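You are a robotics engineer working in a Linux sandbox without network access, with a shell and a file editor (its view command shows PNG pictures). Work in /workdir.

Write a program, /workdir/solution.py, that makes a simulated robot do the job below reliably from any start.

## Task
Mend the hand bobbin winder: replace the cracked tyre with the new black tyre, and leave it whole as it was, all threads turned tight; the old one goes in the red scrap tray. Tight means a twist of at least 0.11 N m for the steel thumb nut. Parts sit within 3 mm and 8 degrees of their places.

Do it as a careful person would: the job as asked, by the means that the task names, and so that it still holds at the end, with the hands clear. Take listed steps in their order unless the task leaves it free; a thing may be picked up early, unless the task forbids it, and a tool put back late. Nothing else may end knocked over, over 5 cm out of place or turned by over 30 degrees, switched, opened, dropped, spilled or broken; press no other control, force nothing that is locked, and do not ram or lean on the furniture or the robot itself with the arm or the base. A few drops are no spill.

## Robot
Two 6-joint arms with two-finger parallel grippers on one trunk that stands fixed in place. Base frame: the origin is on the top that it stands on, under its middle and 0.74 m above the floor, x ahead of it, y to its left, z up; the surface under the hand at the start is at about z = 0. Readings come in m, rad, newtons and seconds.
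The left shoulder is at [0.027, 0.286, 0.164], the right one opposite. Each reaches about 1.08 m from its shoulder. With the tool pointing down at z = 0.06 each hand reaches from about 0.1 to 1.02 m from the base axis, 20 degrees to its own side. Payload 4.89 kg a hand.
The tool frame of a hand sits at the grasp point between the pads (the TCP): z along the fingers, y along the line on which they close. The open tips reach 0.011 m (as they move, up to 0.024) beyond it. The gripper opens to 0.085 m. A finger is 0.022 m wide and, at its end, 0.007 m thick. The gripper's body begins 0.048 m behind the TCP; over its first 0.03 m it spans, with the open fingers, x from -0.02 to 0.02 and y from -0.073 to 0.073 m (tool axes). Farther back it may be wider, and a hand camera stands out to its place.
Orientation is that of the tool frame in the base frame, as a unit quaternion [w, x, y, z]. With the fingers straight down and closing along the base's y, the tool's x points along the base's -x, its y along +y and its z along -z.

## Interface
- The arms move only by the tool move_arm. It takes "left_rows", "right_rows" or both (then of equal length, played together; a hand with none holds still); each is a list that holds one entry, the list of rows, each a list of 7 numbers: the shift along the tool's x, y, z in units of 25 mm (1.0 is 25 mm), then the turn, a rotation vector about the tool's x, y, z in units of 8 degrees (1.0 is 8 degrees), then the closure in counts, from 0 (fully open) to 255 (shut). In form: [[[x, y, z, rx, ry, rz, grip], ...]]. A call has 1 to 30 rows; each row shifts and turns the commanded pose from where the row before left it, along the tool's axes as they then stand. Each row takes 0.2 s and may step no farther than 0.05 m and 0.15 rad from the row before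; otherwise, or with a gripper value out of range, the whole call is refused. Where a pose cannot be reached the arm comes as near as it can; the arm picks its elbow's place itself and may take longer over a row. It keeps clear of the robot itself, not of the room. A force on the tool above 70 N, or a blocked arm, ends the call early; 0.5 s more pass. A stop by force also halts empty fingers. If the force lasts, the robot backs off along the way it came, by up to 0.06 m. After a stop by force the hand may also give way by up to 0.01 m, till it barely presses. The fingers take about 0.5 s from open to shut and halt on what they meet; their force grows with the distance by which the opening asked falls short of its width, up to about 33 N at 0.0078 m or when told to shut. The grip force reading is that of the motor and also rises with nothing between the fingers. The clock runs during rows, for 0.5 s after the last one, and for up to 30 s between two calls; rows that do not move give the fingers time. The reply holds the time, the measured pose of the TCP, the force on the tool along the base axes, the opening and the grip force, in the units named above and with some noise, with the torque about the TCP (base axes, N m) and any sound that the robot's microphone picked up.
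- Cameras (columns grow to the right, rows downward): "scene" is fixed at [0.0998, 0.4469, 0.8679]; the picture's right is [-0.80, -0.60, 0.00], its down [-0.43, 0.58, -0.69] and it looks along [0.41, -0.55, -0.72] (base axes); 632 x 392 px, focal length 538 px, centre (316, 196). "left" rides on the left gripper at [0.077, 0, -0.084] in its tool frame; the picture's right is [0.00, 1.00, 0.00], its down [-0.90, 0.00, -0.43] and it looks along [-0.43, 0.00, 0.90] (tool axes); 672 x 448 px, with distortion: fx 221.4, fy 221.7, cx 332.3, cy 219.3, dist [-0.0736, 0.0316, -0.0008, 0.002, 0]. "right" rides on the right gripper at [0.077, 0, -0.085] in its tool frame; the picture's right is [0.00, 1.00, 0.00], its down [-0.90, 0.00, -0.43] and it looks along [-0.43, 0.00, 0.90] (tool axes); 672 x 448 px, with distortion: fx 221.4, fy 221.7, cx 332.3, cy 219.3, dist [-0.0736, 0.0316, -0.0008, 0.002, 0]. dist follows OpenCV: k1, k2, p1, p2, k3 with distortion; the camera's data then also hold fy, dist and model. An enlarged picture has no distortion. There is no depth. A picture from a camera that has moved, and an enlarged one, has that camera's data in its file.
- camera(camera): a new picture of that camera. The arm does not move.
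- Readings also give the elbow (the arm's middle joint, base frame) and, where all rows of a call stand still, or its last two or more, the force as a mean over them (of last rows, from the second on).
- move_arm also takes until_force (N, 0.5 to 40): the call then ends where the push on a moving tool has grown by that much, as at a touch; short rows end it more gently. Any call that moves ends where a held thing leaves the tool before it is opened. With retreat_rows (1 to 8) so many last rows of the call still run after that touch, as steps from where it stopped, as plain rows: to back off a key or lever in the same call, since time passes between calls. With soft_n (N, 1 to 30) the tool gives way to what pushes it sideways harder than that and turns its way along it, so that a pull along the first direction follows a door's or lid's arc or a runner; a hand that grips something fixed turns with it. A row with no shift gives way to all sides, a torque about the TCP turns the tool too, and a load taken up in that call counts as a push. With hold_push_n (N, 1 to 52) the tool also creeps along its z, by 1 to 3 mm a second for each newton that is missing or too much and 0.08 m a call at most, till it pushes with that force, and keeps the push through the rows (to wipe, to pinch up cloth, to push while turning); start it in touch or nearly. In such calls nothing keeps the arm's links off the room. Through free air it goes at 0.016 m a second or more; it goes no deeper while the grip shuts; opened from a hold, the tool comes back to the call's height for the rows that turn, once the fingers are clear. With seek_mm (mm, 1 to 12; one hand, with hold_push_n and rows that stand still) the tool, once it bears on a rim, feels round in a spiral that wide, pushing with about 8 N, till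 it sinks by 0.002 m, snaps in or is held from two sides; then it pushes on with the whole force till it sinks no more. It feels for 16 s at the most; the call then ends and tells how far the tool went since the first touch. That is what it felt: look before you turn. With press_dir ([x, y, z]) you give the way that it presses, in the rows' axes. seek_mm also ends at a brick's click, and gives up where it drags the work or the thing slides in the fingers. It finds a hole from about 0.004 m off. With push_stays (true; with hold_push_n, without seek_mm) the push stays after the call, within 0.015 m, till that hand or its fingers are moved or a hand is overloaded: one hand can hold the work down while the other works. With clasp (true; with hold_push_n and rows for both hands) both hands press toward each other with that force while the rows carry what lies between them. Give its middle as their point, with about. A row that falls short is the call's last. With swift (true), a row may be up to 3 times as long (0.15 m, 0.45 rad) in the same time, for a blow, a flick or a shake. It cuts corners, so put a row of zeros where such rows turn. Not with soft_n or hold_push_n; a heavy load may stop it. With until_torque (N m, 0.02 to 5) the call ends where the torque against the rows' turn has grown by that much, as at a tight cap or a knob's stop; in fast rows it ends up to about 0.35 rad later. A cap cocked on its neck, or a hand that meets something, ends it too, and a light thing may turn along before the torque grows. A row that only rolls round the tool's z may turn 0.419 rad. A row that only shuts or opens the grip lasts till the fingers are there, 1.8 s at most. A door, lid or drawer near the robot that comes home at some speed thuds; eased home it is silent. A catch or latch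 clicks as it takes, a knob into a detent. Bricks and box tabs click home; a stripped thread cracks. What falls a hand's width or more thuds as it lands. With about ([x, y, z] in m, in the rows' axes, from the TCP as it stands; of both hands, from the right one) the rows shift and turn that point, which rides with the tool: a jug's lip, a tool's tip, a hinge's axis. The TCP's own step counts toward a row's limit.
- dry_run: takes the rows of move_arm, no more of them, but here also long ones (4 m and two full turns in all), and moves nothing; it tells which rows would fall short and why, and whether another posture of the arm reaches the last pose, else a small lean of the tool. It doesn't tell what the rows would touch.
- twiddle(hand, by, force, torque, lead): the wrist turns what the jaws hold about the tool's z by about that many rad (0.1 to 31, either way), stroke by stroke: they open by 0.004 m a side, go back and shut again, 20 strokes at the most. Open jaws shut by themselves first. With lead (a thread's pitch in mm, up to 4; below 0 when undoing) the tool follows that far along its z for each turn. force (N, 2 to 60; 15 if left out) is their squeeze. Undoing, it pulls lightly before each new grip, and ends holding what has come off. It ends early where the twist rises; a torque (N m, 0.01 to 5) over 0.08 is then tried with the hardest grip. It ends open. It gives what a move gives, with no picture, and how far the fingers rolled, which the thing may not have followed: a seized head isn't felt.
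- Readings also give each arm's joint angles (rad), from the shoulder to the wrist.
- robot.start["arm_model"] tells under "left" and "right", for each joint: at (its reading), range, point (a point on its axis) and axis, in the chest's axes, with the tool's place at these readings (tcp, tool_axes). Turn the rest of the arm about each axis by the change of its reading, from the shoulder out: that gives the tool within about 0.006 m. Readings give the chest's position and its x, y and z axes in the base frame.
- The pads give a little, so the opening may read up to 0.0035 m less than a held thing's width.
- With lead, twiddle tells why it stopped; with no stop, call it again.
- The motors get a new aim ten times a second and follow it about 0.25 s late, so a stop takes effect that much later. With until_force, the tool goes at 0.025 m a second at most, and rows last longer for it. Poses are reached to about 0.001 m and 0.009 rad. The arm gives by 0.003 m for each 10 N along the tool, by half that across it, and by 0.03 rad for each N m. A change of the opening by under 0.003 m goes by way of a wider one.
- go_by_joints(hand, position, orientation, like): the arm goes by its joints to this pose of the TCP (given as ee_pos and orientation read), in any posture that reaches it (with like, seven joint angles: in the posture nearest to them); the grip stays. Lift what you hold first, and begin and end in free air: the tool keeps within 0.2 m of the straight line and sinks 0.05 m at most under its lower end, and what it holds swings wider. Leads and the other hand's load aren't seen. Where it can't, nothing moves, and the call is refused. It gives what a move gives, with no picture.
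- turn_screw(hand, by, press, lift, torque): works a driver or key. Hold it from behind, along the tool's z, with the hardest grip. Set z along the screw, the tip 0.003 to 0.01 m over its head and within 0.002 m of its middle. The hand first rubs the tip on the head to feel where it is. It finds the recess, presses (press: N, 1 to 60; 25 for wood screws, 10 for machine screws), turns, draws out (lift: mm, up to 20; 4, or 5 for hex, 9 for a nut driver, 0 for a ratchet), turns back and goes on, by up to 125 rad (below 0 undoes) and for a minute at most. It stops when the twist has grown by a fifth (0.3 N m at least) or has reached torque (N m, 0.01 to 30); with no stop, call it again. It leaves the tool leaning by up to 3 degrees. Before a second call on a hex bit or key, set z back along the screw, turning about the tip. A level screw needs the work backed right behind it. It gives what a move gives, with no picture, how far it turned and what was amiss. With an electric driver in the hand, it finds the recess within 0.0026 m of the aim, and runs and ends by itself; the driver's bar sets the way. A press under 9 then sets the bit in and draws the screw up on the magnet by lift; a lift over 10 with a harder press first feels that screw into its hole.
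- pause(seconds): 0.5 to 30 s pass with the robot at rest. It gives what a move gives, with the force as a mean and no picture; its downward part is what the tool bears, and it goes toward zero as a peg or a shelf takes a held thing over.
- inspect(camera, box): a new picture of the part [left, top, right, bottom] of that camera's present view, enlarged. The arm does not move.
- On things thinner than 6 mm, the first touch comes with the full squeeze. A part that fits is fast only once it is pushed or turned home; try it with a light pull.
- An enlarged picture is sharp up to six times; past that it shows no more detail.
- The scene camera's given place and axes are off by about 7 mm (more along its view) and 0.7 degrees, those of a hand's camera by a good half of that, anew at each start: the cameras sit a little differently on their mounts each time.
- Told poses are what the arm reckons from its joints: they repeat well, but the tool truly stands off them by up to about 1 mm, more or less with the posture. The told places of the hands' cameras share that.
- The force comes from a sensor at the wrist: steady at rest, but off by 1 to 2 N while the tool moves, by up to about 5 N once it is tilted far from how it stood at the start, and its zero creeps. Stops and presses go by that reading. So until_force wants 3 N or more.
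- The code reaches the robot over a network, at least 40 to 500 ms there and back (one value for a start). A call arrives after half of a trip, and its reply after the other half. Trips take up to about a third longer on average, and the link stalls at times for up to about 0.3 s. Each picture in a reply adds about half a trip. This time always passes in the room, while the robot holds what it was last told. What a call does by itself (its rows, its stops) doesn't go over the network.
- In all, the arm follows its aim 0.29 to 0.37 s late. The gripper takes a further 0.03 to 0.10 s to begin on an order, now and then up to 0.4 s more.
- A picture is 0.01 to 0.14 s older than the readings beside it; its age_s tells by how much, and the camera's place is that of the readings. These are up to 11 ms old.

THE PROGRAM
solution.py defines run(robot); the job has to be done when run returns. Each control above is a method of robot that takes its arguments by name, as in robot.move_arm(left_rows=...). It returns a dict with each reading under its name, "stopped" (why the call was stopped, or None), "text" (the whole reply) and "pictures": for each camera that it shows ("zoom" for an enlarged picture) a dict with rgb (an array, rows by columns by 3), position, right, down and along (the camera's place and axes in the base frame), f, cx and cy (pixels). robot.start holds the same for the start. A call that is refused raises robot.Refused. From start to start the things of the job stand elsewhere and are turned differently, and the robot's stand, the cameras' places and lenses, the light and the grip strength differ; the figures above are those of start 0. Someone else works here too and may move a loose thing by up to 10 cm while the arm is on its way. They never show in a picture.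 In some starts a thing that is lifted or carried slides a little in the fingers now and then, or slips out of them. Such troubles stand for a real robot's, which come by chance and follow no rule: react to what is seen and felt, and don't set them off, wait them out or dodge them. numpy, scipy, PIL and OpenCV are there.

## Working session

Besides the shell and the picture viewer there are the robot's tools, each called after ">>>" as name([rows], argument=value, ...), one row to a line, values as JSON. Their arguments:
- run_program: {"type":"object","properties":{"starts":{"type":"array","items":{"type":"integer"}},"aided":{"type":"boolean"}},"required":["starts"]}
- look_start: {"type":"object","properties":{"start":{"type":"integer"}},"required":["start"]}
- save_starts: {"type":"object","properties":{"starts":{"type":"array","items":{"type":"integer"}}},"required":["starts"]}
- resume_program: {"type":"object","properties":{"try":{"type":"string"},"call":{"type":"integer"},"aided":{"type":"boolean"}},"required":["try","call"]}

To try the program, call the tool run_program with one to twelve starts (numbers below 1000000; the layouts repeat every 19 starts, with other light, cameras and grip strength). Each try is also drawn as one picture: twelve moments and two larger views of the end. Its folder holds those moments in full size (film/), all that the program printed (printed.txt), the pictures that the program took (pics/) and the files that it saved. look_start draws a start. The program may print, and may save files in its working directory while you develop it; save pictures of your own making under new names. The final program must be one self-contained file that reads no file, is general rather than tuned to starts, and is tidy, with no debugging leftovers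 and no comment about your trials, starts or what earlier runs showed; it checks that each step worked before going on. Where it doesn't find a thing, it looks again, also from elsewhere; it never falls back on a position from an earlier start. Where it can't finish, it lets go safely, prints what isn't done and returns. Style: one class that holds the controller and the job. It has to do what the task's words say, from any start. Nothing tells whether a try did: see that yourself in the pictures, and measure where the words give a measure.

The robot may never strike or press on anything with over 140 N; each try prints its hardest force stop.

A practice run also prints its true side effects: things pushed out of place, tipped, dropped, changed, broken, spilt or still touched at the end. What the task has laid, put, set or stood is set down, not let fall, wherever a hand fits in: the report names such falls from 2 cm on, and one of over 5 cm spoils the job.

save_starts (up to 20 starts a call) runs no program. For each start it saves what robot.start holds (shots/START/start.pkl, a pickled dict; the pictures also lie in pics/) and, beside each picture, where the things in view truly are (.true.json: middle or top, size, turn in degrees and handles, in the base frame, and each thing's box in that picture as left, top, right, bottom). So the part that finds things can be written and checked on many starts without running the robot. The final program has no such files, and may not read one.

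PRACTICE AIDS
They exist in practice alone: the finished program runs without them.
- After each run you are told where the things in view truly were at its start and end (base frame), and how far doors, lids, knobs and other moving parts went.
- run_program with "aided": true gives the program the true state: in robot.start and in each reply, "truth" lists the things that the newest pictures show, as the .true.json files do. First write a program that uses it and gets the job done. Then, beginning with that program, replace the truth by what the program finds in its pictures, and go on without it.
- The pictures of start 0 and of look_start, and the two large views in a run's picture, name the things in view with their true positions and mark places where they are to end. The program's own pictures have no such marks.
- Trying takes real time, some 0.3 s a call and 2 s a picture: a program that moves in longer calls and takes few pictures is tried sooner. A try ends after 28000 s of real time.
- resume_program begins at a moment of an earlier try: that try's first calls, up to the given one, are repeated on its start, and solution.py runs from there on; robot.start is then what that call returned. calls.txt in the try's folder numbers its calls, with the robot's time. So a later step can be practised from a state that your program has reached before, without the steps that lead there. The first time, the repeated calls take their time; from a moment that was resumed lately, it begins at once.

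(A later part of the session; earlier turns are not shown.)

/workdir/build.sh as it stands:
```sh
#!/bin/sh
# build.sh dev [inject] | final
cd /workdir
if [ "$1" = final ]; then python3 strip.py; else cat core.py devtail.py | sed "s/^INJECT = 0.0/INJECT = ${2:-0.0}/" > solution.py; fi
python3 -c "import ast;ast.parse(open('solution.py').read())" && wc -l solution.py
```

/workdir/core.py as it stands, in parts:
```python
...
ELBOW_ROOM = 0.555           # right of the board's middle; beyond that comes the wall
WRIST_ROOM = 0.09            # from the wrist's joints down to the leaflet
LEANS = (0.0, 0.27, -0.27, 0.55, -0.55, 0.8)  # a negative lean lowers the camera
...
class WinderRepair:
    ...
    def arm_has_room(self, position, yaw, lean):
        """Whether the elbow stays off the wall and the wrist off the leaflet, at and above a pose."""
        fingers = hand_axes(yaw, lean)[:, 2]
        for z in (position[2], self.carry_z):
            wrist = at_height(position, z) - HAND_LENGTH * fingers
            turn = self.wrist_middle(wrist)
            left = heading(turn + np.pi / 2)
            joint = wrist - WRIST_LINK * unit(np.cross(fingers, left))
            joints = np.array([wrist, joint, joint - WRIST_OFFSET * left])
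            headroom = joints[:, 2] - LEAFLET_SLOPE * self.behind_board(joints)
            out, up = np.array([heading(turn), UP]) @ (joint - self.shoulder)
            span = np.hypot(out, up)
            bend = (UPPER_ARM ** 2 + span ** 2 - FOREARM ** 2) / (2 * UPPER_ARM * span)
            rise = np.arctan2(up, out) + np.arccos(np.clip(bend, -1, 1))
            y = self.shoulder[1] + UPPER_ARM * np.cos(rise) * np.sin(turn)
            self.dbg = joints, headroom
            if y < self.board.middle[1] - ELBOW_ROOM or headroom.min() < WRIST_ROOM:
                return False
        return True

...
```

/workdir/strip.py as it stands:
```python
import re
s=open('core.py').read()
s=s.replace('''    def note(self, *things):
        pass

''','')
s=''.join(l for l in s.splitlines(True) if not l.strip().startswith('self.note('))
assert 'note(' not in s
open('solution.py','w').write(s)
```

```bash
cd /workdir && cp core.py core_v5.py && python3 - <<'E'
s=open('core.py').read()
s=s.replace("            self.dbg = joints, headroom\n","")
s=s.replace("WRIST_ROOM = 0.09            #","WRIST_ROOM = 0.16            #")
open('core.py','w').write(s)
E
grep -n "dbg\|WRIST_ROOM" core.py; ./build.sh dev 0.5; ls; ls runs 2>/dev/null | tail -3
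```

```text
78:WRIST_ROOM = 0.16            # from the wrist's joints down to the leaflet
488:            if y < self.board.middle[1] - ELBOW_ROOM or headroom.min() < WRIST_ROOM:
1240 solution.py
D.pkl
build.sh
core.py
core_v2.py
core_v3.py
core_v4.py
core_v5.py
dat.py
devtail.py
drops.txt
e10.py
exp1.py
exp11.py
exp12.py
exp2.py
exp3.py
exp4.py
exp5.py
exp6.py
exp7.py
exp8.py
exp9.py
gp.py
lib0.py
lies.pkl
lies.py
mkres.py
mont.py
mounts.pkl
odd.py
ov.py
pics
runs
shots
solution.py
sp.pkl
start0
strip.py
t1.py
t10.py
t11.py
t12.pkl
t12.py
t13.py
t14.py
t15.py
t16.py
t17.pkl
t17.py
t18.py
t19.py
t2.py
t20.py
t21.py
t22.py
t23.py
t24.py
t25.py
t26.py
t27.py
t28.py
t29.py
t3.py
t30.py
t4.py
t5.py
t6.py
t7.py
t8.py
t9.py
vis.py
017_start3
017_start7
017_start9
```

>>> run_program(starts=[0,2,10,17,40,43], aided=true)

```text
start 0: the program ran to its end; ended at 1201 s after 503 calls; force stops 0; side effects: none; picture: runs/018_start0/film.png
truly, at the start (base frame, m): drive wheel middle [0.373, 0.03, 0.054], turned -90.0 degrees; black tyre middle [0.356, -0.264, 0.014], turned -54.0 degrees; brass flange middle [0.373, -0.036, 0.05], turned -90.0 degrees; teal bobbin middle [0.373, -0.036, 0.059], turned -90.0 degrees; axle cap middle [0.373, 0.03, 0.058], turned -90.0 degrees; steel thumb nut middle [0.373, -0.036, 0.073], turned -90.0 degrees; cracked tyre middle [0.373, -0.037, 0.04], turned -90.0 degrees; scrap top [0.393, 0.24, 0.013], turned -90.0 degrees; hand winder leaflet middle [0.641, 0.0, 0.133], turned -90.0 degrees; red scrap tray middle [0.393, 0.24, 0.02], turned -90.0 degrees; pink baby t-shirt middle [0.427, -0.497, 0.033], its own corners (two of the hem, then the upper outer ends) [[0.461, -0.473, 0.007], [0.477, -0.539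, 0.002], [0.463, -0.559, 0.001], [0.359, -0.442, 0.001]], the middle of its top edge [0.447, -0.535, 0.041], 21% lying open; hand winder base middle [0.373, 0.0, 0.043], turned -90.0 degrees; cream project board middle [0.373, 0.0, 0.005], turned -90.0 degrees
truly, at the end (base frame, m): drive wheel middle [0.372, 0.029, 0.054], turned -91.0 degrees; black tyre middle [0.371, -0.037, 0.04], turned -58.0 degrees; brass flange middle [0.371, -0.037, 0.05], turned -61.0 degrees; teal bobbin middle [0.371, -0.037, 0.059], turned -158.0 degrees; axle cap middle [0.372, 0.029, 0.058], turned -91.0 degrees; steel thumb nut middle [0.371, -0.037, 0.073], turned -108.0 degrees; cracked tyre middle [0.392, 0.244, 0.018], turned -123.0 degrees; scrap top [0.392, 0.243, 0.013], turned -90.0 degrees; hand winder base middle [0.372, -0.001, 0.043], turned -91.0 degrees; cream project board middle [0.373, 0.0, 0.005], turned -90.0 degrees; hand winder leaflet middle [0.641, 0.0, 0.133], turned -90.0 degrees; red scrap tray middle [0.392, 0.243, 0.02], turned -90.0 degrees
The winder is mended.

start 2: the program ran to its end; ended at 894 s after 312 calls; force stops 0; side effects: none; picture: runs/018_start2/film.png
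truly, at the start (base frame, m): drive wheel middle [0.323, 0.13, 0.054], turned -90.0 degrees; black tyre middle [0.277, -0.038, 0.014], turned -34.0 degrees; brass flange middle [0.323, 0.064, 0.05], turned -90.0 degrees; teal bobbin middle [0.323, 0.064, 0.059], turned -90.0 degrees; axle cap middle [0.323, 0.13, 0.058], turned -90.0 degrees; steel thumb nut middle [0.323, 0.064, 0.073], turned -90.0 degrees; cracked tyre middle [0.323, 0.063, 0.04], turned -90.0 degrees; scrap top [0.343, 0.34, 0.013], turned -90.0 degrees; hand winder leaflet middle [0.591, 0.1, 0.133], turned -90.0 degrees; hand winder base middle [0.323, 0.1, 0.043], turned -90.0 degrees; cream project board middle [0.323, 0.1, 0.005], turned -90.0 degrees; yellow baby t-shirt middle [0.376, 0.604, 0.032], its own corners (two of the hem, then the upper outer ends) [[0.429, 0.638, 0.002], [0.393, 0.613, 0.002], [0.301, 0.653, 0.006], [0.422, 0.514, 0.001]], the middle of its top edge [0.3, 0.556, 0.008], 24% lying open; red scrap tray middle [0.343, 0.34, 0.02], turned -90.0 degrees
truly, at the end (base frame, m): drive wheel middle [0.322, 0.129, 0.054], turned -91.0 degrees; black tyre middle [0.321, 0.063, 0.04], turned -40.0 degrees; brass flange middle [0.321, 0.063, 0.05], turned -91.0 degrees; teal bobbin middle [0.321, 0.063, 0.059], turned -91.0 degrees; axle cap middle [0.322, 0.129, 0.058], turned -91.0 degrees; steel thumb nut middle [0.321, 0.062, 0.073], turned -106.0 degrees; cracked tyre middle [0.343, 0.34, 0.018], turned -41.0 degrees; scrap top [0.343, 0.34, 0.013], turned -90.0 degrees; hand winder base middle [0.322, 0.099, 0.043], turned -91.0 degrees; cream project board middle [0.323, 0.1, 0.005], turned -90.0 degrees; hand winder leaflet middle [0.591, 0.1, 0.133],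 turned -90.0 degrees; red scrap tray middle [0.343, 0.34, 0.02], turned -90.0 degrees
The winder is mended.

start 10: the program ran to its end; ended at 646 s after 259 calls; force stops 1, the hardest at 70 N; side effects: none; picture: runs/018_start10/film.png
truly, at the start (base frame, m): drive wheel middle [0.273, 0.03, 0.054], turned -90.0 degrees; black tyre middle [0.362, -0.041, 0.014], turned 101.0 degrees; brass flange middle [0.273, -0.036, 0.05], turned -90.0 degrees; teal bobbin middle [0.273, -0.036, 0.059], turned -90.0 degrees; axle cap middle [0.273, 0.03, 0.058], turned -90.0 degrees; steel thumb nut middle [0.273, -0.036, 0.073], turned -90.0 degrees; cracked tyre middle [0.273, -0.037, 0.04], turned -90.0 degrees; scrap top [0.293, 0.24, 0.013], turned -90.0 degrees; hand winder leaflet middle [0.541, 0.0, 0.133], turned -90.0 degrees; red scrap tray middle [0.293, 0.24, 0.02], turned -90.0 degrees; yellow baby t-shirt middle [0.326, 0.504, 0.032], its own corners (two of the hem, then the upper outer ends) [[0.379, 0.538, 0.002], [0.343, 0.513, 0.002], [0.251, 0.553, 0.006], [0.372, 0.414, 0.001]], the middle of its top edge [0.25, 0.456, 0.008], 24% lying open; hand winder base middle [0.273, 0.0, 0.043], turned -90.0 degrees; cream project board middle [0.273, 0.0, 0.005], turned -90.0 degrees
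truly, at the end (base frame, m): drive wheel middle [0.272, 0.03, 0.054], turned -90.0 degrees; winder pulley middle [0.272, -0.037, 0.038], turned -88.0 degrees; black tyre middle [0.309, -0.026, 0.032], turned 156.0 degrees; brass flange middle [0.212, -0.157, 0.013], turned 58.0 degrees; teal bobbin middle [0.332, -0.158, 0.015], turned -90.0 degrees; axle cap middle [0.273, 0.029, 0.058], turned -90.0 degrees; steel thumb nut middle [0.272, -0.147, 0.016], turned -32.0 degrees; cracked tyre middle [0.292, 0.24, 0.018], turned -59.0 degrees; scrap top [0.293, 0.24, 0.013], turned -90.0 degrees; hand winder base middle [0.272, -0.001, 0.043], turned -90.0 degrees; cream project board middle [0.273, 0.0, 0.005], turned -90.0 degrees; hand winder leaflet middle [0.541, 0.0, 0.133], turned -90.0 degrees; red scrap tray middle [0.293, 0.24, 0.02], turned -90.0 degrees
Stopped: the new tyre could not be put on the spindle. Not done: put on the new tyre, put back the flange, put back the bobbin, put back the nut, tighten the nut, take the hand clear.

start 17: the program ran to its end; ended at 1081 s after 431 calls; force stops 0; side effects: none; picture: runs/018_start17/film.png
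truly, at the start (base frame, m): drive wheel middle [0.323, -0.07, 0.054], turned -90.0 degrees; winder pulley middle [0.323, -0.136, 0.038], turned -90.0 degrees; black tyre middle [0.283, -0.371, 0.014], turned -40.0 degrees; brass flange middle [0.323, -0.136, 0.05], turned -90.0 degrees; teal bobbin middle [0.323, -0.136, 0.059], turned -90.0 degrees; axle cap middle [0.323, -0.07, 0.058], turned -90.0 degrees; steel thumb nut middle [0.323, -0.136, 0.073], turned -90.0 degrees; cracked tyre middle [0.323, -0.136, 0.04], turned -90.0 degrees; scrap top [0.343, 0.14, 0.013], turned -90.0 degrees; hand winder leaflet middle [0.591, -0.1, 0.133], turned -90.0 degrees; pink baby t-shirt middle [0.377, -0.596, 0.033], its own corners (two of the hem, then the upper outer ends) [[0.412, -0.573, 0.007], [0.428, -0.638, 0.002], [0.413, -0.659, 0.001], [0.309, -0.542, 0.001]], the middle of its top edge [0.397, -0.634, 0.041], 21% lying open; red scrap tray middle [0.343, 0.14, 0.02], turned -90.0 degrees; hand winder base middle [0.323, -0.1, 0.043], turned -90.0 degrees; cream project board middle [0.323, -0.1, 0.005], turned -90.0 degrees
truly, at the end (base frame, m): drive wheel middle [0.322, -0.071, 0.054], turned -91.0 degrees; black tyre middle [0.321, -0.138, 0.04], turned 166.0 degrees; brass flange middle [0.321, -0.137, 0.05], turned -90.0 degrees; teal bobbin middle [0.321, -0.137, 0.059], turned -115.0 degrees; axle cap middle [0.322, -0.071, 0.058], turned -91.0 degrees; steel thumb nut middle [0.321, -0.137, 0.073], turned -46.0 degrees; cracked tyre middle [0.343, 0.141, 0.018], turned 24.0 degrees; scrap top [0.343, 0.14, 0.013], turned -90.0 degrees; hand winder base middle [0.321, -0.101, 0.043], turned -91.0 degrees; cream project board middle [0.323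, -0.1, 0.005], turned -90.0 degrees; hand winder leaflet middle [0.591, -0.1, 0.133], turned -90.0 degrees; red scrap tray middle [0.343, 0.14, 0.02], turned -90.0 degrees
The winder is mended.

start 40: the program ran to its end; ended at 845 s after 310 calls; force stops 0; side effects: none; picture: runs/018_start40/film.png
truly, at the start (base frame, m): drive wheel middle [0.323, 0.13, 0.054], turned -90.0 degrees; black tyre middle [0.277, -0.038, 0.014], turned -34.0 degrees; brass flange middle [0.323, 0.064, 0.05], turned -90.0 degrees; teal bobbin middle [0.323, 0.064, 0.059], turned -90.0 degrees; axle cap middle [0.323, 0.13, 0.058], turned -90.0 degrees; steel thumb nut middle [0.323, 0.064, 0.073], turned -90.0 degrees; cracked tyre middle [0.323, 0.063, 0.04], turned -90.0 degrees; scrap top [0.343, 0.34, 0.013], turned -90.0 degrees; hand winder leaflet middle [0.591, 0.1, 0.133], turned -90.0 degrees; yellow baby t-shirt middle [0.376, 0.604, 0.032], its own corners (two of the hem, then the upper outer ends) [[0.429, 0.638, 0.002], [0.393, 0.613, 0.002], [0.301, 0.653, 0.006], [0.422, 0.514, 0.001]], the middle of its top edge [0.3, 0.556, 0.008], 24% lying open; red scrap tray middle [0.343, 0.34, 0.02], turned -90.0 degrees; hand winder base middle [0.323, 0.1, 0.043], turned -90.0 degrees; cream project board middle [0.323, 0.1, 0.005], turned -90.0 degrees
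truly, at the end (base frame, m): drive wheel middle [0.323, 0.129, 0.054], turned -90.0 degrees; winder pulley middle [0.322, 0.063, 0.038], turned -86.0 degrees; black tyre middle [0.322, 0.063, 0.04], turned -38.0 degrees; brass flange middle [0.365, -0.107, 0.013], turned -92.0 degrees; teal bobbin middle [0.304, -0.098, 0.015], turned -88.0 degrees; axle cap middle [0.323, 0.129, 0.058], turned -90.0 degrees; steel thumb nut middle [0.344, -0.046, 0.016], turned -109.0 degrees; cracked tyre middle [0.345, 0.34, 0.018], turned -137.0 degrees; scrap top [0.343, 0.34, 0.013], turned -90.0 degrees; hand winder base middle [0.323, 0.099, 0.043], turned -90.0 degrees; hand winder leaflet middle [0.591, 0.1, 0.133], turned -90.0 degrees; cream project board middle [0.323, 0.1, 0.005], turned -90.0 degrees
Stopped: the new tyre was not found within reach. Not done: put on the new tyre, put back the flange, put back the bobbin, put back the nut, tighten the nut, take the hand clear.

start 43: the program ran to its end; ended at 1036 s after 558 calls; force stops 0; side effects: none; picture: runs/018_start43/film.png
truly, at the start (base frame, m): drive wheel middle [0.223, 0.03, 0.054], turned -90.0 degrees; black tyre middle [0.246, -0.126, 0.014], turned -88.0 degrees; brass flange middle [0.223, -0.036, 0.05], turned -90.0 degrees; teal bobbin middle [0.223, -0.036, 0.059], turned -90.0 degrees; axle cap middle [0.223, 0.03, 0.058], turned -90.0 degrees; steel thumb nut middle [0.223, -0.036, 0.073], turned -90.0 degrees; cracked tyre middle [0.223, -0.037, 0.04], turned -90.0 degrees; scrap top [0.243, 0.24, 0.013], turned -90.0 degrees; hand winder leaflet middle [0.491, 0.0, 0.133], turned -90.0 degrees; red scrap tray middle [0.243, 0.24, 0.02], turned -90.0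 degrees; pink baby t-shirt middle [0.277, -0.497, 0.033], its own corners (two of the hem, then the upper outer ends) [[0.311, -0.473, 0.007], [0.327, -0.539, 0.002], [0.313, -0.559, 0.001], [0.209, -0.442, 0.001]], the middle of its top edge [0.297, -0.535, 0.041], 21% lying open; hand winder base middle [0.223, 0.0, 0.043], turned -90.0 degrees
truly, at the end (base frame, m): drive wheel middle [0.223, 0.03, 0.054], turned -90.0 degrees; black tyre middle [0.223, -0.037, 0.04], turned -90.0 degrees; brass flange middle [0.223, -0.037, 0.05], turned -89.0 degrees; teal bobbin middle [0.223, -0.037, 0.059], turned -91.0 degrees; axle cap middle [0.223, 0.03, 0.058], turned -90.0 degrees; steel thumb nut middle [0.217, -0.147, 0.021], turned -96.0 degrees; cracked tyre middle [0.245, 0.24, 0.018], turned -175.0 degrees; scrap top [0.243, 0.24, 0.013], turned -90.0 degrees; hand winder leaflet middle [0.491, 0.0, 0.133], turned -90.0 degrees; hand winder base middle [0.223, 0.0, 0.043], turned -90.0 degrees; cream project board middle [0.223, 0.0, 0.005], turned -90.0 degrees
Stopped: the thumb nut was not found within reach. Not done: put back the nut, tighten the nut, take the hand clear.
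```

```bash
cd /workdir && ls runs/018_start10 | head -20; grep -n "INJECT" runs/018_start10/log.txt; awk '/set down cracked/{f=1} f' runs/018_start10/log.txt | grep -v "dry " | cut -c1-210 | head -120
```

```text
calls.txt
film
film.png
log.txt
pics
printed.txt
solution.py
states.pkl
66:INJECT thumb nut row 7/15
129:INJECT bobbin row 5/6
182:INJECT flange row 1/6
236:INJECT cracked tyre row 4/19
289:INJECT new tyre row 7/12
524s set down cracked tyre [-0.2068, 0.0057, -0.7075]
  #190 move_arm t=525.0 n=1 p=[0.2917, 0.24, 0.0381] j7=-1.395 F=[-1.2, 0.2, 0.1] Tz=0.02 gap=0.0436
  #191 move_arm t=526.5 n=3 p=[0.2918, 0.2399, 0.0795] j7=-1.395 F=[-0.3, 0.3, -0.4] Tz=0.0 gap=0.0436
  #192 inspect black tyre[0.362, -0.041, 0.014]/0 brass flange[0.212, -0.157, 0.013]/180 teal bobbin[0.332, -0.158, 0.015]/0 nut[0.272, -0.147, 0.016]/0 cracked tyre[0.292, 0.24, 0.018]/180 tray[0.293, 0.24, 0.
526s part cracked tyre [0.292, 0.2401, 0.0239] 0.425
526s colour cracked tyre [-0.012199999764561653, -0.00930000003427267] 0.227
526s bearing new tyre [0.3615, -0.0406, 0.0199] [0.0, 0.0, 1.0] 0.096 0.000 0.003 0.000
  #194 move_arm t=528.9 n=3 p=[0.2917, 0.2401, 0.1146] j7=-1.395 F=[-0.2, 0.3, -1.1] Tz=0.01 gap=0.0436
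  #195 move_arm t=533.4 n=18 p=[0.3622, -0.0405, 0.117] j7=0.524 F=[-1.0, 0.5, -0.2] Tz=0.02 gap=0.0436
  #196 move_arm t=535.1 n=1 p=[0.3621, -0.0404, 0.1169] j7=0.524 F=[-0.9, 0.9, 0.0] Tz=0.01 gap=0.046
  #197 inspect black tyre[0.362, -0.041, 0.014]/0 brass flange[0.212, -0.157, 0.013]/180 teal bobbin[0.332, -0.158, 0.015]/0 nut[0.272, -0.147, 0.016]/0 cracked tyre[0.292, 0.24, 0.018]/180 base[0.272, -0.001, 
535s part new tyre [0.3615, -0.0404, 0.0199] 0.799
535s colour new tyre [-0.039799999445676804, 0.051600001752376556] 0.033
  #198 move_arm t=537.0 n=2 p=[0.3621, -0.0404, 0.1169] j7=0.524 F=[-0.8, 0.6, 0.3] Tz=0.02 gap=0.046
  #199 move_arm t=538.3 n=2 p=[0.361, -0.0404, 0.1115] j7=0.52 F=[-0.8, 0.9, -0.2] Tz=0.01 gap=0.046
  #200 move_arm t=543.2 n=20 p=[0.3614, -0.0401, 0.036] j7=0.525 F=[-0.1, 0.4, 0.2] Tz=0.02 gap=0.046
543s round new tyre [0.02, 0.27, 1.04] 0.032 -0.006
  #201 move_arm t=544.5 n=1 p=[0.3613, -0.0401, 0.0358] j7=0.525 F=[-0.2, 0.5, 0.0] Tz=0.02 gap=0.0316
  #202 move_arm t=548.5 n=16 p=[0.3607, -0.0407, 0.1163] j7=0.52 F=[-0.4, 0.2, -1.4] Tz=0.01 gap=0.0316
INJECT new tyre row 7/12
  #203 move_arm t=553.0 n=18 p=[0.2727, -0.0219, 0.1222] j7=-0.791 F=[0.7, 0.2, -0.6] Tz=0.0 gap=0.0
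  #204 move_arm t=554.3 n=1 p=[0.2727, -0.0219, 0.1222] j7=-0.791 F=[0.6, 0.6, -0.4] Tz=0.01 gap=0.044
  #205 move_arm t=555.6 n=2 p=[0.2723, -0.0359, 0.1154] j7=-0.819 F=[-0.5, 1.4, -0.4] Tz=0.01 gap=0.044
  #206 inspect black tyre[0.306, -0.029, 0.032]/0 brass flange[0.212, -0.157, 0.013]/180 teal bobbin[0.332, -0.158, 0.015]/0 nut[0.272, -0.147, 0.016]/0 cracked tyre[0.292, 0.24, 0.018]/180 base[0.272, -0.001, 
556s spindle [pulley] [0.2721, -0.0362, 0.0804] 0.481 0.000
556s spindle [pulley new tyre] [0.2721, -0.0361, 0.0804] 0.139 0.000
  #207 move_arm t=557.7 n=2 p=[0.2724, -0.0359, 0.1154] j7=-0.819 F=[-0.7, 1.2, -0.5] Tz=0.0 gap=0.044
  #208 inspect black tyre[0.306, -0.029, 0.032]/0 brass flange[0.212, -0.157, 0.013]/180 teal bobbin[0.332, -0.158, 0.015]/0 nut[0.272, -0.147, 0.016]/0 cracked tyre[0.292, 0.24, 0.018]/180 base[0.272, -0.001, 
558s spindle [pulley] [0.2721, -0.0363, 0.0804] 0.492 0.000
558s spindle [pulley new tyre] [0.2721, -0.0362, 0.0804] 0.139 0.000
  #209 move_arm t=559.6 n=1 p=[0.2724, -0.0359, 0.1154] j7=-0.819 F=[-0.8, 1.5, -0.1] Tz=0.0 gap=0.0852
  #210 move_arm t=563.1 n=13 p=[0.3297, -0.0011, 0.3393] j7=0.688 F=[-0.6, 0.9, -0.5] Tz=0.0 gap=0.0852
  #211 inspect black tyre[0.306, -0.029, 0.032]/0 brass flange[0.212, -0.157, 0.013]/180 teal bobbin[0.332, -0.158, 0.015]/0 nut[0.272, -0.147, 0.016]/0 cracked tyre[0.292, 0.24, 0.018]/180 base[0.272, -0.001, 
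  #212 inspect black tyre[0.306, -0.029, 0.032]/0 brass flange[0.212, -0.157, 0.013]/180 teal bobbin[0.332, -0.158, 0.015]/0 nut[0.272, -0.147, 0.016]/0 cracked tyre[0.292, 0.24, 0.018]/180 base[0.272, -0.001, 
  #213 inspect black tyre[0.306, -0.029, 0.032]/0 brass flange[0.212, -0.157, 0.013]/180 teal bobbin[0.332, -0.158, 0.015]/0 nut[0.272, -0.147, 0.016]/0 cracked tyre[0.292, 0.24, 0.018]/180 base[0.272, -0.001, 
563s sightings new tyre [[0.700 [0.305, -0.028, 0.039]] [0.490 [0.291, 0.24, 0.024]] [0.310 [0.293, 0.24, 0.024]] [0.290 [0.209, -0.159, 0.02]]]
563s bearing new tyre [0.3046, -0.0282, 0.0389] [0.0, 0.0, 1.0] 2.464 0.000 0.135 0.000
  #215 move_arm t=572.6 n=19 p=[0.3047, -0.0274, 0.1161] j7=-1.745 F=[-1.2, 0.7, -0.7] Tz=0.01 gap=0.0852
  #216 move_arm t=573.9 n=1 p=[0.3047, -0.0274, 0.1161] j7=-1.745 F=[-1.0, 0.6, -0.5] Tz=0.01 gap=0.046
  #217 inspect black tyre[0.306, -0.029, 0.032]/0 brass flange[0.212, -0.157, 0.013]/180 teal bobbin[0.332, -0.158, 0.015]/0 nut[0.272, -0.147, 0.016]/0 cracked tyre[0.292, 0.24, 0.018]/180 base[0.272, -0.001, 
574s part new tyre [0.3064, -0.0287, 0.0389] 0.573
574s colour new tyre [-0.039799999445676804, 0.053300000727176666] 0.021
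  #218 move_arm t=576.1 n=2 p=[0.3058, -0.029, 0.116] j7=-1.749 F=[-0.4, 0.9, -0.5] Tz=0.0 gap=0.046
  #219 move_arm t=577.4 n=2 p=[0.3064, -0.0283, 0.1127] j7=-1.749 F=[-0.6, 0.5, 0.0] Tz=0.01 gap=0.046
  #220 move_arm t=581.5 n=15 p=[0.307, -0.0281, 0.0566] j7=-1.749 F=[-0.6, -0.1, 1.3] Tz=0.01 gap=0.046 STOP stopped in row 15 (right hand): touch
582s round new tyre [0.61, 0.59, 2.68] 0.032 -0.002
  #221 move_arm t=582.7 n=1 p=[0.307, -0.028, 0.0609] j7=-1.749 F=[0.2, 0.4, 0.3] Tz=0.01 gap=0.0 STOP stopped in row 1 (right hand): the force on the tool passed its limit at 70 N (the readings are from after 
  #222 move_arm t=584.2 n=1 p=[0.3069, -0.0281, 0.0609] j7=-1.749 F=[-0.3, 0.2, 0.0] Tz=0.01 gap=0.0456
584s bearing new tyre [0.3064, -0.0287, 0.0389] [0.0, 0.0, 1.0] 1.239 -0.550 0.338 0.165
  #224 move_arm t=586.0 n=3 p=[0.3068, -0.0281, 0.116] j7=-1.749 F=[-0.3, 0.6, -0.2] Tz=-0.01 gap=0.0456
  #225 move_arm t=589.1 n=11 p=[0.3042, -0.0351, 0.1152] j7=-0.656 F=[0.8, 0.4, -1.5] Tz=0.01 gap=0.0456
  #226 inspect black tyre[0.309, -0.026, 0.032]/0 brass flange[0.212, -0.157, 0.013]/180 teal bobbin[0.332, -0.158, 0.015]/0 nut[0.272, -0.147, 0.016]/0 cracked tyre[0.292, 0.24, 0.018]/180 base[0.272, -0.001, 
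589s part new tyre [0.308, -0.0266, 0.0389] 0.665
589s colour new tyre [-0.04580000042915344, 0.06419999897480011] 0.014
  #227 move_arm t=591.4 n=2 p=[0.3061, -0.0325, 0.1161] j7=-0.653 F=[0.6, 0.5, -1.0] Tz=-0.01 gap=0.0456
  #228 move_arm t=592.7 n=2 p=[0.3054, -0.0331, 0.1125] j7=-0.654 F=[0.6, 1.3, -0.9] Tz=-0.03 gap=0.0456
  #229 move_arm t=595.9 n=15 p=[0.3065, -0.0332, 0.0763] j7=-0.654 F=[2.2, 1.3, -1.0] Tz=0.0 gap=0.0456 STOP stopped in row 12 (right hand): touch
596s round new tyre [0.74, -0.21, 20.18] 0.032 -0.555
596s bearing new tyre [0.308, -0.0266, 0.0389] [0.0, 0.0, 1.0] 1.938 0.000 0.337 0.217
  #231 move_arm t=597.7 n=3 p=[0.3057, -0.0337, 0.1157] j7=-0.656 F=[0.8, 0.5, -1.2] Tz=0.0 gap=0.0456
  #232 move_arm t=600.2 n=8 p=[0.3076, -0.0259, 0.1156] j7=-1.215 F=[-0.5, 0.7, -0.4] Tz=0.01 gap=0.0456
  #233 inspect black tyre[0.309, -0.026, 0.032]/0 brass flange[0.212, -0.157, 0.013]/180 teal bobbin[0.332, -0.158, 0.015]/0 nut[0.272, -0.147, 0.016]/0 cracked tyre[0.292, 0.24, 0.018]/180 base[0.272, -0.001, 
600s part new tyre [0.3089, -0.0258, 0.0389] 0.541
600s colour new tyre [-0.03530000150203705, 0.05000000074505806] 0.023
  #234 move_arm t=602.4 n=2 p=[0.309, -0.0264, 0.116] j7=-1.218 F=[-0.4, 0.0, 0.0] Tz=0.0 gap=0.0456
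  #235 move_arm t=603.7 n=2 p=[0.3084, -0.0253, 0.1121] j7=-1.215 F=[-0.3, 0.0, 0.6] Tz=0.0 gap=0.0456
  #236 move_arm t=606.7 n=15 p=[0.3092, -0.0248, 0.0774] j7=-1.215 F=[0.2, 0.6, -0.2] Tz=0.01 gap=0.0456 STOP stopped in row 11 (right hand): touch
607s round new tyre [0.32, 0.94, 23.48] 0.032 0.002
607s bearing new tyre [0.3089, -0.0258, 0.0389] [0.0, 0.0, 1.0] 2.985 -0.550 0.528 0.326
  #238 move_arm t=608.6 n=3 p=[0.3087, -0.0255, 0.1149] j7=-1.215 F=[-0.6, 1.0, -0.7] Tz=0.0 gap=0.0456
  #239 move_arm t=611.5 n=10 p=[0.3156, -0.0268, 0.116] j7=-2.539 F=[-1.3, -0.8, 0.7] Tz=-0.11 gap=0.0456
  #240 inspect black tyre[0.309, -0.026, 0.032]/0 brass flange[0.212, -0.157, 0.013]/180 teal bobbin[0.332, -0.158, 0.015]/0 nut[0.272, -0.147, 0.016]/0 cracked tyre[0.292, 0.24, 0.018]/180 base[0.272, -0.001, 
612s part new tyre [0.3106, -0.0253, 0.0389] 0.663
612s colour new tyre [-0.049800001084804535, 0.06669999659061432] 0.015
  #241 move_arm t=613.7 n=2 p=[0.3178, -0.0264, 0.1159] j7=-2.546 F=[-1.0, 0.3, 0.0] Tz=-0.03 gap=0.0456
  #242 move_arm t=615.0 n=2 p=[0.3171, -0.0259, 0.1125] j7=-2.545 F=[-1.3, -0.5, 0.5] Tz=-0.08 gap=0.0456
  #243 move_arm t=618.7 n=15 p=[0.3176, -0.0259, 0.0663] j7=-2.546 F=[0.3, -1.1, 1.4] Tz=-0.13 gap=0.0456 STOP stopped in row 15 (right hand): touch
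619s round new tyre [0.38, 0.38, 10.17] 0.032 -0.552
619s bearing new tyre [0.3106, -0.0253, 0.0389] [0.0, 0.0, 1.0] 1.762 0.000 0.724 0.662
  #245 move_arm t=620.5 n=3 p=[0.3172, -0.0259, 0.1156] j7=-2.538 F=[-1.5, -0.6, -0.1] Tz=-0.11 gap=0.0456
  #246 move_arm t=623.6 n=11 p=[0.3106, -0.0247, 0.1156] j7=-1.052 F=[-0.2, 1.0, 0.2] Tz=0.0 gap=0.0456
  #247 inspect black tyre[0.309, -0.026, 0.032]/0 brass flange[0.212, -0.157, 0.013]/180 teal bobbin[0.332, -0.158, 0.015]/0 nut[0.272, -0.147, 0.016]/0 cracked tyre[0.292, 0.24, 0.018]/180 base[0.272, -0.001, 
624s part new tyre [0.3089, -0.0258, 0.0389] 0.581
624s colour new tyre [-0.03750000149011612, 0.052799999713897705] 0.026
  #248 move_arm t=625.8 n=2 p=[0.3092, -0.026, 0.1156] j7=-1.052 F=[-0.5, 1.0, 0.1] Tz=0.01 gap=0.0456
  #249 move_arm t=627.1 n=2 p=[0.3093, -0.0258, 0.1129] j7=-1.052 F=[-0.1, 0.9, -0.3] Tz=0.01 gap=0.0456
  #250 move_arm t=630.0 n=15 p=[0.309, -0.0253, 0.0803] j7=-1.052 F=[0.3, 1.3, -1.0] Tz=0.01 gap=0.0456 STOP stopped in row 11 (right hand): touch
630s round new tyre [0.1, 0.49, 26.37] 0.032 -0.003
630s bearing new tyre [0.3089, -0.0258, 0.0389] [0.0, 0.0, 1.0] 2.636 0.270 0.916 0.898
  #252 move_arm t=631.8 n=3 p=[0.3087, -0.026, 0.1151] j7=-1.052 F=[-0.8, 0.2, -0.3] Tz=0.0 gap=0.0456
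  #253 move_arm t=634.3 n=8 p=[0.3057, -0.0241, 0.1159] j7=-1.78 F=[-0.2, 0.3, -0.3] Tz=0.03 gap=0.0456
  #254 inspect black tyre[0.309, -0.026, 0.032]/0 brass flange[0.212, -0.157, 0.013]/180 teal bobbin[0.332, -0.158, 0.015]/0 nut[0.272, -0.147, 0.016]/0 cracked tyre[0.292, 0.24, 0.018]/180 base[0.272, -0.001, 
634s part new tyre [0.3091, -0.0252, 0.0389] 0.476
634s colour new tyre [-0.04039999842643738, 0.05299999937415123] 0.036
  #255 move_arm t=636.5 n=2 p=[0.3066, -0.0235, 0.1158] j7=-1.778 F=[-1.1, -0.1, -0.8] Tz=0.05 gap=0.0456
  #256 move_arm t=637.8 n=2 p=[0.3051, -0.0231, 0.1127] j7=-1.775 F=[0.2, 0.6, -0.1] Tz=0.01 gap=0.0456
  #257 move_arm t=641.3 n=15 p=[0.3057, -0.0228, 0.0693] j7=-1.777 F=[0.2, 0.4, -0.2] Tz=0.01 gap=0.0456 STOP stopped in row 14 (right hand): touch heard=pop
641s round new tyre [-0.37, 0.72, 13.32] 0.032 0.273
  #258 move_arm t=642.8 n=3 p=[0.3058, -0.0236, 0.1153] j7=-1.778 F=[0.0, -0.1, -0.1] Tz=0.04 gap=0.0456 heard=snap
  #259 move_arm t=645.5 n=9 p=[0.2717, -0.0367, 0.2499] j7=-0.813 F=[-0.5, 1.2, -0.5] Tz=-0.01 gap=0.0456
```

```bash
cd /workdir && grep -n "INJECT" runs/018_start40/log.txt; awk '/set down cracked/{f=1} f' runs/018_start40/log.txt | grep -v "dry " | sed 's/ brass flange.*//' | cut -c1-170 | head -100
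```

```text
113:INJECT bobbin row 3/7
187:INJECT cracked tyre row 10/13
542s set down cracked tyre [-0.2996, 0.5543, 0.3537]
  #171 move_arm t=543.4 n=1 p=[0.3447, 0.3395, 0.0388] j7=-0.518 F=[-0.4, -0.2, 0.2] Tz=0.0 gap=0.0435
  #172 move_arm t=545.1 n=3 p=[0.3448, 0.3394, 0.0787] j7=-0.518 F=[-0.5, 0.5, -0.3] Tz=-0.02 gap=0.0435
  #173 inspect black tyre[0.277, -0.038, 0.014]/0
545s part cracked tyre [0.3465, 0.3408, 0.0235] 0.263
545s colour cracked tyre [0.006300000008195639, 0.00559999980032444] 0.225
545s bearing new tyre [0.2783, -0.0382, 0.0195] [0.0, 0.0, 1.0] 1.614 0.000 0.000 0.000
  #175 move_arm t=548.3 n=3 p=[0.3451, 0.3395, 0.1152] j7=-0.518 F=[-0.4, 0.3, -0.1] Tz=-0.02 gap=0.0435
  #176 move_arm t=552.3 n=14 p=[0.2783, -0.0383, 0.1149] j7=-0.874 F=[-0.5, 0.5, 0.1] Tz=-0.01 gap=0.0435
  #177 move_arm t=554.2 n=1 p=[0.2783, -0.0381, 0.1149] j7=-0.873 F=[-0.5, 0.1, 0.0] Tz=-0.03 gap=0.0456
  #178 inspect black tyre[0.277, -0.038, 0.014]/0
554s part new tyre [0.2783, -0.0383, 0.0195] 0.407
  #179 move_arm t=556.5 n=1 p=[0.2783, -0.0381, 0.1149] j7=-0.873 F=[-0.4, 0.1, 0.1] Tz=-0.02 gap=0.0456
556s bearing new tyre [0.2783, -0.0382, 0.1] [0.0, 0.0, 1.0] -0.131 0.000 0.007 0.004
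  #181 move_arm t=561.2 n=14 p=[0.2782, -0.0382, 0.1146] j7=0.873 F=[-0.9, 0.5, 0.6] Tz=-0.02 gap=0.0456
  #182 inspect black tyre[0.277, -0.038, 0.014]/0
561s bearing new tyre [0.2783, -0.0382, 0.1] [0.0, 0.0, 1.0] 1.614 0.000 0.004 0.004
  #184 move_arm t=566.8 n=14 p=[0.2781, -0.0382, 0.1149] j7=-0.874 F=[-0.7, 0.1, 0.1] Tz=-0.02 gap=0.0456
  #185 inspect black tyre[0.277, -0.038, 0.014]/0
567s bearing new tyre [0.2783, -0.0382, 0.1] [0.0, 0.0, 1.0] 3.185 0.000 0.005 0.002
  #187 move_arm t=572.2 n=13 p=[0.2783, -0.0381, 0.1147] j7=-2.438 F=[-0.8, 0.2, 0.4] Tz=-0.02 gap=0.0456
  #188 inspect black tyre[0.277, -0.038, 0.014]/0
572s colour new tyre [-0.027799999341368675, 0.07500000298023224] 0.035
572s colour new tyre [-0.02979999966919422, 0.07779999822378159] 0.026
572s colour new tyre [-0.030899999663233757, 0.07450000196695328] 0.036
572s lie new tyre [0.2781, -0.0381, 0.0135] [-0.03, 0.03, 1.0] 0.441 0.397 3
572s bearing new tyre [0.2781, -0.0381, 0.0185] [0.0, 0.0, 1.0] 1.615 0.000 0.000 0.000
  #190 move_arm t=583.1 n=13 p=[0.2784, -0.0383, 0.1153] j7=-0.876 F=[-0.7, 0.0, 0.2] Tz=-0.02 gap=0.0456
  #191 move_arm t=584.5 n=1 p=[0.2784, -0.0383, 0.1153] j7=-0.878 F=[-0.2, 0.0, 0.0] Tz=-0.02 gap=0.0456
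  #192 inspect black tyre[0.277, -0.038, 0.014]/0
584s part new tyre [0.2782, -0.0382, 0.0195] 0.410
584s colour new tyre [-0.029400000348687172, 0.07569999992847443] 0.026
  #193 move_arm t=587.1 n=2 p=[0.2785, -0.0383, 0.1152] j7=-0.88 F=[-0.2, -0.1, 0.1] Tz=-0.03 gap=0.0456
  #194 move_arm t=588.6 n=2 p=[0.2787, -0.0374, 0.1128] j7=-0.876 F=[0.1, 0.3, 0.1] Tz=-0.01 gap=0.0456
  #195 move_arm t=593.7 n=20 p=[0.2778, -0.0376, 0.0353] j7=-0.874 F=[-0.3, 0.2, 0.2] Tz=0.0 gap=0.0456
594s round new tyre [-0.4471, 0.5554, 0.7834] 0.032 0.002
  #196 move_arm t=595.9 n=1 p=[0.2778, -0.0377, 0.0351] j7=-0.878 F=[0.3, 0.0, 2.0] Tz=0.0 gap=0.0312
  #197 move_arm t=600.2 n=16 p=[0.2776, -0.0382, 0.1146] j7=-0.876 F=[-0.6, 0.5, -0.5] Tz=-0.02 gap=0.0312
  #198 move_arm t=602.5 n=6 p=[0.3239, 0.0781, 0.1231] j7=-0.723 F=[-0.3, 0.3, 0.0] Tz=0.0 gap=0.0312
  #199 inspect black tyre[0.324, 0.078, 0.102]/1
602s in hand new tyre [0.57, -0.0, 15.8] [-0.61, -1.09, -0.01] -5.000 [0.288, 0.3708, 0.3436, 0.3603, 0.2997, 0.2829, 0.2731]
602s spindle [pulley] [0.3234, 0.0637, 0.08] 0.486 0.000
  #200 move_arm t=605.2 n=2 p=[0.3224, 0.0637, 0.109] j7=-0.735 F=[-0.5, 0.3, 0.2] Tz=0.0 gap=0.0312
  #201 move_arm t=606.8 n=2 p=[0.3223, 0.0638, 0.106] j7=-0.735 F=[-0.7, 0.5, 0.0] Tz=0.0 gap=0.0312
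  #202 move_arm t=613.5 n=30 p=[0.3227, 0.0638, 0.0705] j7=-0.738 F=[-0.6, 0.5, 1.0] Tz=0.0 gap=0.0312 STOP stopped in row 28 (right hand): touch
614s pushed new tyre [0.34, 0.42, 9.7]
  #203 move_arm t=618.3 n=5 p=[0.3222, 0.0629, 0.0605] j7=-0.738 F=[-0.3, 0.8, 1.9] Tz=0.01 gap=0.0312 STOP stopped in row 5 (right hand): it sank and bears again, or is 
  #204 move_arm t=620.2 n=2 p=[0.3222, 0.063, 0.0605] j7=-0.738 F=[0.3, 0.5, 0.9] Tz=0.0 gap=0.0312 STOP stopped in row 2 (right hand): touch
620s threaded new tyre [-0.1584, -0.3799, -0.3006]
  #205 move_arm t=621.7 n=1 p=[0.3222, 0.063, 0.0605] j7=-0.738 F=[-0.1, 0.5, 0.3] Tz=0.01 gap=0.0445
  #206 move_arm t=623.5 n=3 p=[0.3219, 0.0627, 0.115] j7=-0.738 F=[-0.6, 0.2, -0.5] Tz=-0.01 gap=0.0445
  #207 move_arm t=625.1 n=2 p=[0.324, 0.0639, 0.115] j7=-0.74 F=[-0.6, 0.3, 0.0] Tz=-0.01 gap=0.0445
  #208 inspect black tyre[0.322, 0.063, 0.04]/0
625s spindle [pulley] [0.3235, 0.0628, 0.08] 0.318 0.000
625s spindle [pulley new tyre] [0.3235, 0.0629, 0.08] 0.178 0.000
  #209 move_arm t=627.7 n=2 p=[0.323, 0.063, 0.1146] j7=-0.737 F=[-0.3, 0.1, 0.1] Tz=-0.01 gap=0.0445
  #210 inspect black tyre[0.322, 0.063, 0.04]/0
628s spindle [pulley] [0.3235, 0.0628, 0.08] 0.319 0.000
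628s spindle [pulley new tyre] [0.3237, 0.0626, 0.08] 0.206 0.000
  #211 move_arm t=630.9 n=1 p=[0.3228, 0.063, 0.1145] j7=-0.737 F=[-0.8, 0.1, 0.0] Tz=-0.01 gap=0.0851
  #212 move_arm t=634.6 n=13 p=[0.3743, 0.094, 0.3403] j7=0.754 F=[-0.4, -0.8, -0.7] Tz=-0.04 gap=0.0851
  #213 inspect black tyre[0.322, 0.063, 0.04]/0
  #214 inspect black tyre[0.322, 0.063, 0.04]/0
  #215 inspect black tyre[0.322, 0.063, 0.04]/0
635s sightings new tyre [[0.580 [0.323, 0.062, 0.038]] [0.520 [0.346, 0.337, 0.023]] [0.320 [0.366, -0.107, 0.019]] [0.300 [0.344, 0.337, 0.023]]]
  #216 move_arm t=642.6 n=8 p=[0.3297, -0.0805, 0.3793] j7=0.543 F=[-0.5, -0.6, -0.1] Tz=-0.02 gap=0.0851
  #217 camera black tyre[0.322, 0.063, 0.04]/0
643s change [0.276, -0.036, 0.0175] 0.216
643s bearing new tyre [0.276, -0.036, 0.0175] [0.0, 0.0, 1.0] 1.622 0.000 0.000 0.000
  #219 move_arm t=647.8 n=13 p=[0.2759, -0.0353, 0.115] j7=-0.869 F=[-0.4, -0.1, 0.4] Tz=0.0 gap=0.0851
  #220 move_arm t=649.3 n=1 p=[0.276, -0.0353, 0.1151] j7=-0.867 F=[-0.3, 0.2, 0.0] Tz=0.0 gap=0.0461
  #221 inspect black tyre[0.322, 0.063, 0.04]/0
649s part new tyre [0.2892, -0.024, 0.0195] 0.068
  #222 move_arm t=652.3 n=1 p=[0.276, -0.0353, 0.115] j7=-0.867 F=[0.1, 0.1, 0.2] Tz=0.01 gap=0.0448
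652s bearing new tyre [0.276, -0.036, 0.1] [0.0, 0.0, 1.0] -0.123 0.000 0.007 0.004
  #224 move_arm t=656.9 n=14 p=[0.2761, -0.0365, 0.1148] j7=0.871 F=[-0.6, 0.0, 0.0] Tz=0.0 gap=0.0448
  #225 inspect black tyre[0.322, 0.063, 0.04]/0
657s bearing new tyre [0.276, -0.036, 0.1] [0.0, 0.0, 1.0] 1.622 0.000 0.004 0.004
  #227 move_arm t=662.2 n=14 p=[0.2765, -0.0354, 0.1152] j7=-0.873 F=[-0.4, 0.0, 0.0] Tz=0.0 gap=0.0448
  #228 inspect black tyre[0.322, 0.063, 0.04]/0
662s bearing new tyre [0.276, -0.036, 0.1] [0.0, 0.0, 1.0] 3.193 0.000 0.005 0.002
  #230 move_arm t=667.3 n=13 p=[0.276, -0.0362, 0.1149] j7=-2.443 F=[-0.5, 0.0, 0.0] Tz=0.0 gap=0.0448
  #231 inspect black tyre[0.322, 0.063, 0.04]/0
667s colour new tyre [0.0024999999441206455, -0.05829999968409538] 0.017
667s colour new tyre [0.003800000064074993, -0.057500001043081284] 0.026
667s colour new tyre [0.002300000051036477, -0.05810000002384186] 0.019
667s lie new tyre [0.2494, -0.044, 0.0177] [-0.04, -1.0, 0.04] 0.202 0.054 3
667s change [0.342, 0.316, 0.0215] 0.196
667s bearing new tyre [0.342, 0.316, 0.0215] [0.0, 0.0, 1.0] 1.209 0.000 0.012 0.000
  #233 move_arm t=678.2 n=16 p=[0.3412, 0.3154, 0.1156] j7=-0.178 F=[-0.5, -0.2, -0.4] Tz=0.0 gap=0.0448
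  #234 move_arm t=679.6 n=1 p=[0.341, 0.3155, 0.1154] j7=-0.18 F=[-0.4, -0.1, -0.2] Tz=0.0 gap=0.0448
  #235 inspect black tyre[0.322, 0.063, 0.04]/0
680s part new tyre [0.3461, 0.3398, 0.0235] 0.312
  #236 move_arm t=682.0 n=1 p=[0.341, 0.3155, 0.1154] j7=-0.18 F=[-0.4, -0.6, -0.4] Tz=0.0 gap=0.0448
682s bearing new tyre [0.342, 0.316, 0.1] [0.0, 0.0, 1.0] 0.161 0.000 0.006 0.004
  #238 move_arm t=685.5 n=9 p=[0.342, 0.3158, 0.1149] j7=0.881 F=[-0.4, -0.2, -0.2] Tz=0.0 gap=0.0448
  #239 inspect black tyre[0.322, 0.063, 0.04]/0
686s bearing new tyre [0.342, 0.316, 0.1] [0.0, 0.0, 1.0] 1.907 0.000 0.004 0.004
  #241 move_arm t=691.2 n=14 p=[0.342, 0.3158, 0.1147] j7=-0.874 F=[-0.4, 0.3, 0.2] Tz=-0.02 gap=0.0448
  #242 inspect black tyre[0.322, 0.063, 0.04]/0
```

```bash
cd /workdir && grep -n "INJECT" runs/018_start43/log.txt; awk '/threaded bobbin/{f=1} f' runs/018_start43/log.txt | grep -v "dry " | sed 's/black tyre.*nut\[/nut[/; s/ cracked tyre\[.*//' | grep -v "move_arm" | cut -c1-150 | tail -70
```

```text
66:INJECT thumb nut row 12/16
177:INJECT cracked tyre row 0/13
191:INJECT cracked tyre row 3/13
382:INJECT thumb nut row 2/6
  #486 inspect nut[0.217, -0.147, 0.021]/90
878s bearing thumb nut [0.22, -0.14, 0.102] [0.0, 0.0, 1.0] 1.496 0.000 0.004 0.004
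  #489 inspect nut[0.217, -0.147, 0.021]/90
882s bearing thumb nut [0.22, -0.14, 0.102] [0.0, 0.0, 1.0] 3.067 0.000 0.005 0.002
  #492 inspect nut[0.217, -0.147, 0.021]/90
886s colour thumb nut [-0.030799999833106995, 0.02250000089406967] 0.075
886s colour thumb nut [-0.0575999990105629, 0.05959999933838844] 0.069
886s colour thumb nut [-0.055399999022483826, 0.07880000025033951] 0.095
886s lie thumb nut [0.2165, -0.1432, 0.0247] [-0.04, -0.99, -0.11] 0.227 0.210 3
886s change [0.266, 0.224, 0.0225] 0.078
886s bearing thumb nut [0.266, 0.224, 0.0225] [0.0, 0.0, 1.0] 2.982 0.270 0.107 0.081
  #496 inspect nut[0.217, -0.147, 0.021]/90
903s part thumb nut [0.2543, 0.231, 0.0285] 0.190
904s bearing thumb nut [0.266, 0.224, 0.102] [0.0, 0.0, 1.0] 0.189 0.000 0.006 0.004
  #500 inspect nut[0.217, -0.147, 0.021]/90
910s bearing thumb nut [0.266, 0.224, 0.102] [0.0, 0.0, 1.0] 1.935 0.000 0.004 0.004
  #503 inspect nut[0.217, -0.147, 0.021]/90
914s bearing thumb nut [0.266, 0.224, 0.102] [0.0, 0.0, 1.0] 3.505 0.000 0.006 0.002
  #506 inspect nut[0.217, -0.147, 0.021]/90
917s colour thumb nut [0.8023999929428101, 0.020899999886751175] 0.051
917s colour thumb nut [0.4607999920845032, 0.07370000332593918] 0.015
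917s colour thumb nut [1.1200000047683716, -0.019999999552965164] 0.031
917s lie thumb nut [0.274, 0.1947, 0.0312] [0.05, 1.0, -0.09] 0.212 0.141 0
917s bearing thumb nut [0.2232, -0.0365, 0.061] [0.0, 0.0, 1.0] 1.190 0.000 0.016 0.000
  #510 inspect nut[0.217, -0.147, 0.021]/90
936s part thumb nut [0.2285, -0.0229, 0.0435] 0.265
938s bearing thumb nut [0.2232, -0.0365, 0.102] [0.0, 0.0, 1.0] -0.031 0.000 0.007 0.004
  #514 inspect nut[0.217, -0.147, 0.021]/90
940s bearing thumb nut [0.2232, -0.0365, 0.102] [0.0, 0.0, 1.0] 1.714 0.000 0.004 0.004
  #517 inspect nut[0.217, -0.147, 0.021]/90
944s bearing thumb nut [0.2232, -0.0365, 0.102] [0.0, 0.0, 1.0] 3.285 0.000 0.006 0.002
  #520 inspect nut[0.217, -0.147, 0.021]/90
948s colour thumb nut [-0.11240000277757645, -0.010300000198185444] 0.064
948s colour thumb nut [0.32350000739097595, -0.052799999713897705] 0.054
948s colour thumb nut [-0.24549999833106995, -0.03150000050663948] 0.016
948s lie thumb nut [0.1985, -0.0187, 0.048] [0.3656, 0.8062, 0.4651] 0.234 0.156 0
  #523 inspect nut[0.217, -0.147, 0.021]/90
  #524 inspect nut[0.217, -0.147, 0.021]/90
  #525 inspect nut[0.217, -0.147, 0.021]/90
968s sightings thumb nut [[0.360 [0.224, 0.03, 0.058]] [0.330 [0.222, -0.047, 0.044]] [0.330 [0.267, 0.081, 0.044]] [0.290 [0.267, 0.081, 0.044]]]
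968s bearing thumb nut [0.2665, 0.0814, 0.0435] [0.0, 0.0, 1.0] 0.931 0.000 0.003 0.000
  #529 inspect nut[0.217, -0.147, 0.021]/90
976s part thumb nut [0.2642, 0.0566, 0.0435] 0.101
978s bearing thumb nut [0.2665, 0.0814, 0.102] [0.0, 0.0, 1.0] 0.058 0.000 0.007 0.004
  #533 inspect nut[0.217, -0.147, 0.021]/90
980s bearing thumb nut [0.2665, 0.0814, 0.102] [0.0, 0.0, 1.0] 1.803 0.000 0.004 0.004
  #536 inspect nut[0.217, -0.147, 0.021]/90
984s bearing thumb nut [0.2665, 0.0814, 0.102] [0.0, 0.0, 1.0] 3.374 0.000 0.006 0.002
  #539 inspect nut[0.217, -0.147, 0.021]/90
988s colour thumb nut [-0.021900000050663948, -0.052799999713897705] 0.017
988s colour thumb nut [-0.030500000342726707, -0.039900001138448715] 0.025
988s colour thumb nut [-0.026200000196695328, -0.06769999861717224] 0.013
988s lie thumb nut [0.2507, 0.0998, 0.0296] [0.03, -1.0, 0.0] 0.224 0.085 3
988s bearing thumb nut [0.2166, -0.1356, 0.0245] [0.0, 0.0, 1.0] 1.515 0.000 0.000 0.000
  #543 inspect nut[0.217, -0.147, 0.021]/90
1003s part thumb nut [0.2148, -0.1432, 0.0245] 0.115
1004s bearing thumb nut [0.2166, -0.1356, 0.102] [0.0, 0.0, 1.0] -0.230 0.000 0.007 0.004
  #547 inspect nut[0.217, -0.147, 0.021]/90
1008s bearing thumb nut [0.2166, -0.1356, 0.102] [0.0, 0.0, 1.0] 1.515 0.000 0.004 0.004
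  #550 inspect nut[0.217, -0.147, 0.021]/90
1012s bearing thumb nut [0.2166, -0.1356, 0.102] [0.0, 0.0, 1.0] 3.086 0.000 0.005 0.002
  #553 inspect nut[0.217, -0.147, 0.021]/90
1016s colour thumb nut [-0.027899999171495438, 0.009600000455975533] 0.071
1016s colour thumb nut [-0.05050000175833702, 0.05460000038146973] 0.154
1016s colour thumb nut [-0.04639999940991402, 0.04500000178813934] 0.173
1016s lie thumb nut [0.2156, -0.1464, 0.0228] [-1.0, 0.09, 0.04] 0.252 0.194 3
  #556 inspect nut[0.217, -0.147, 0.021]/90
  #557 inspect nut[0.217, -0.147, 0.021]/90
  #558 inspect nut[0.217, -0.147, 0.021]/90
1033s sightings thumb nut [[0.340 [0.22, -0.034, 0.044]] [0.300 [0.241, 0.229, 0.029]] [0.290 [0.223, 0.025, 0.058]] [0.290 [0.244, 0.237, 0.029]]]
```

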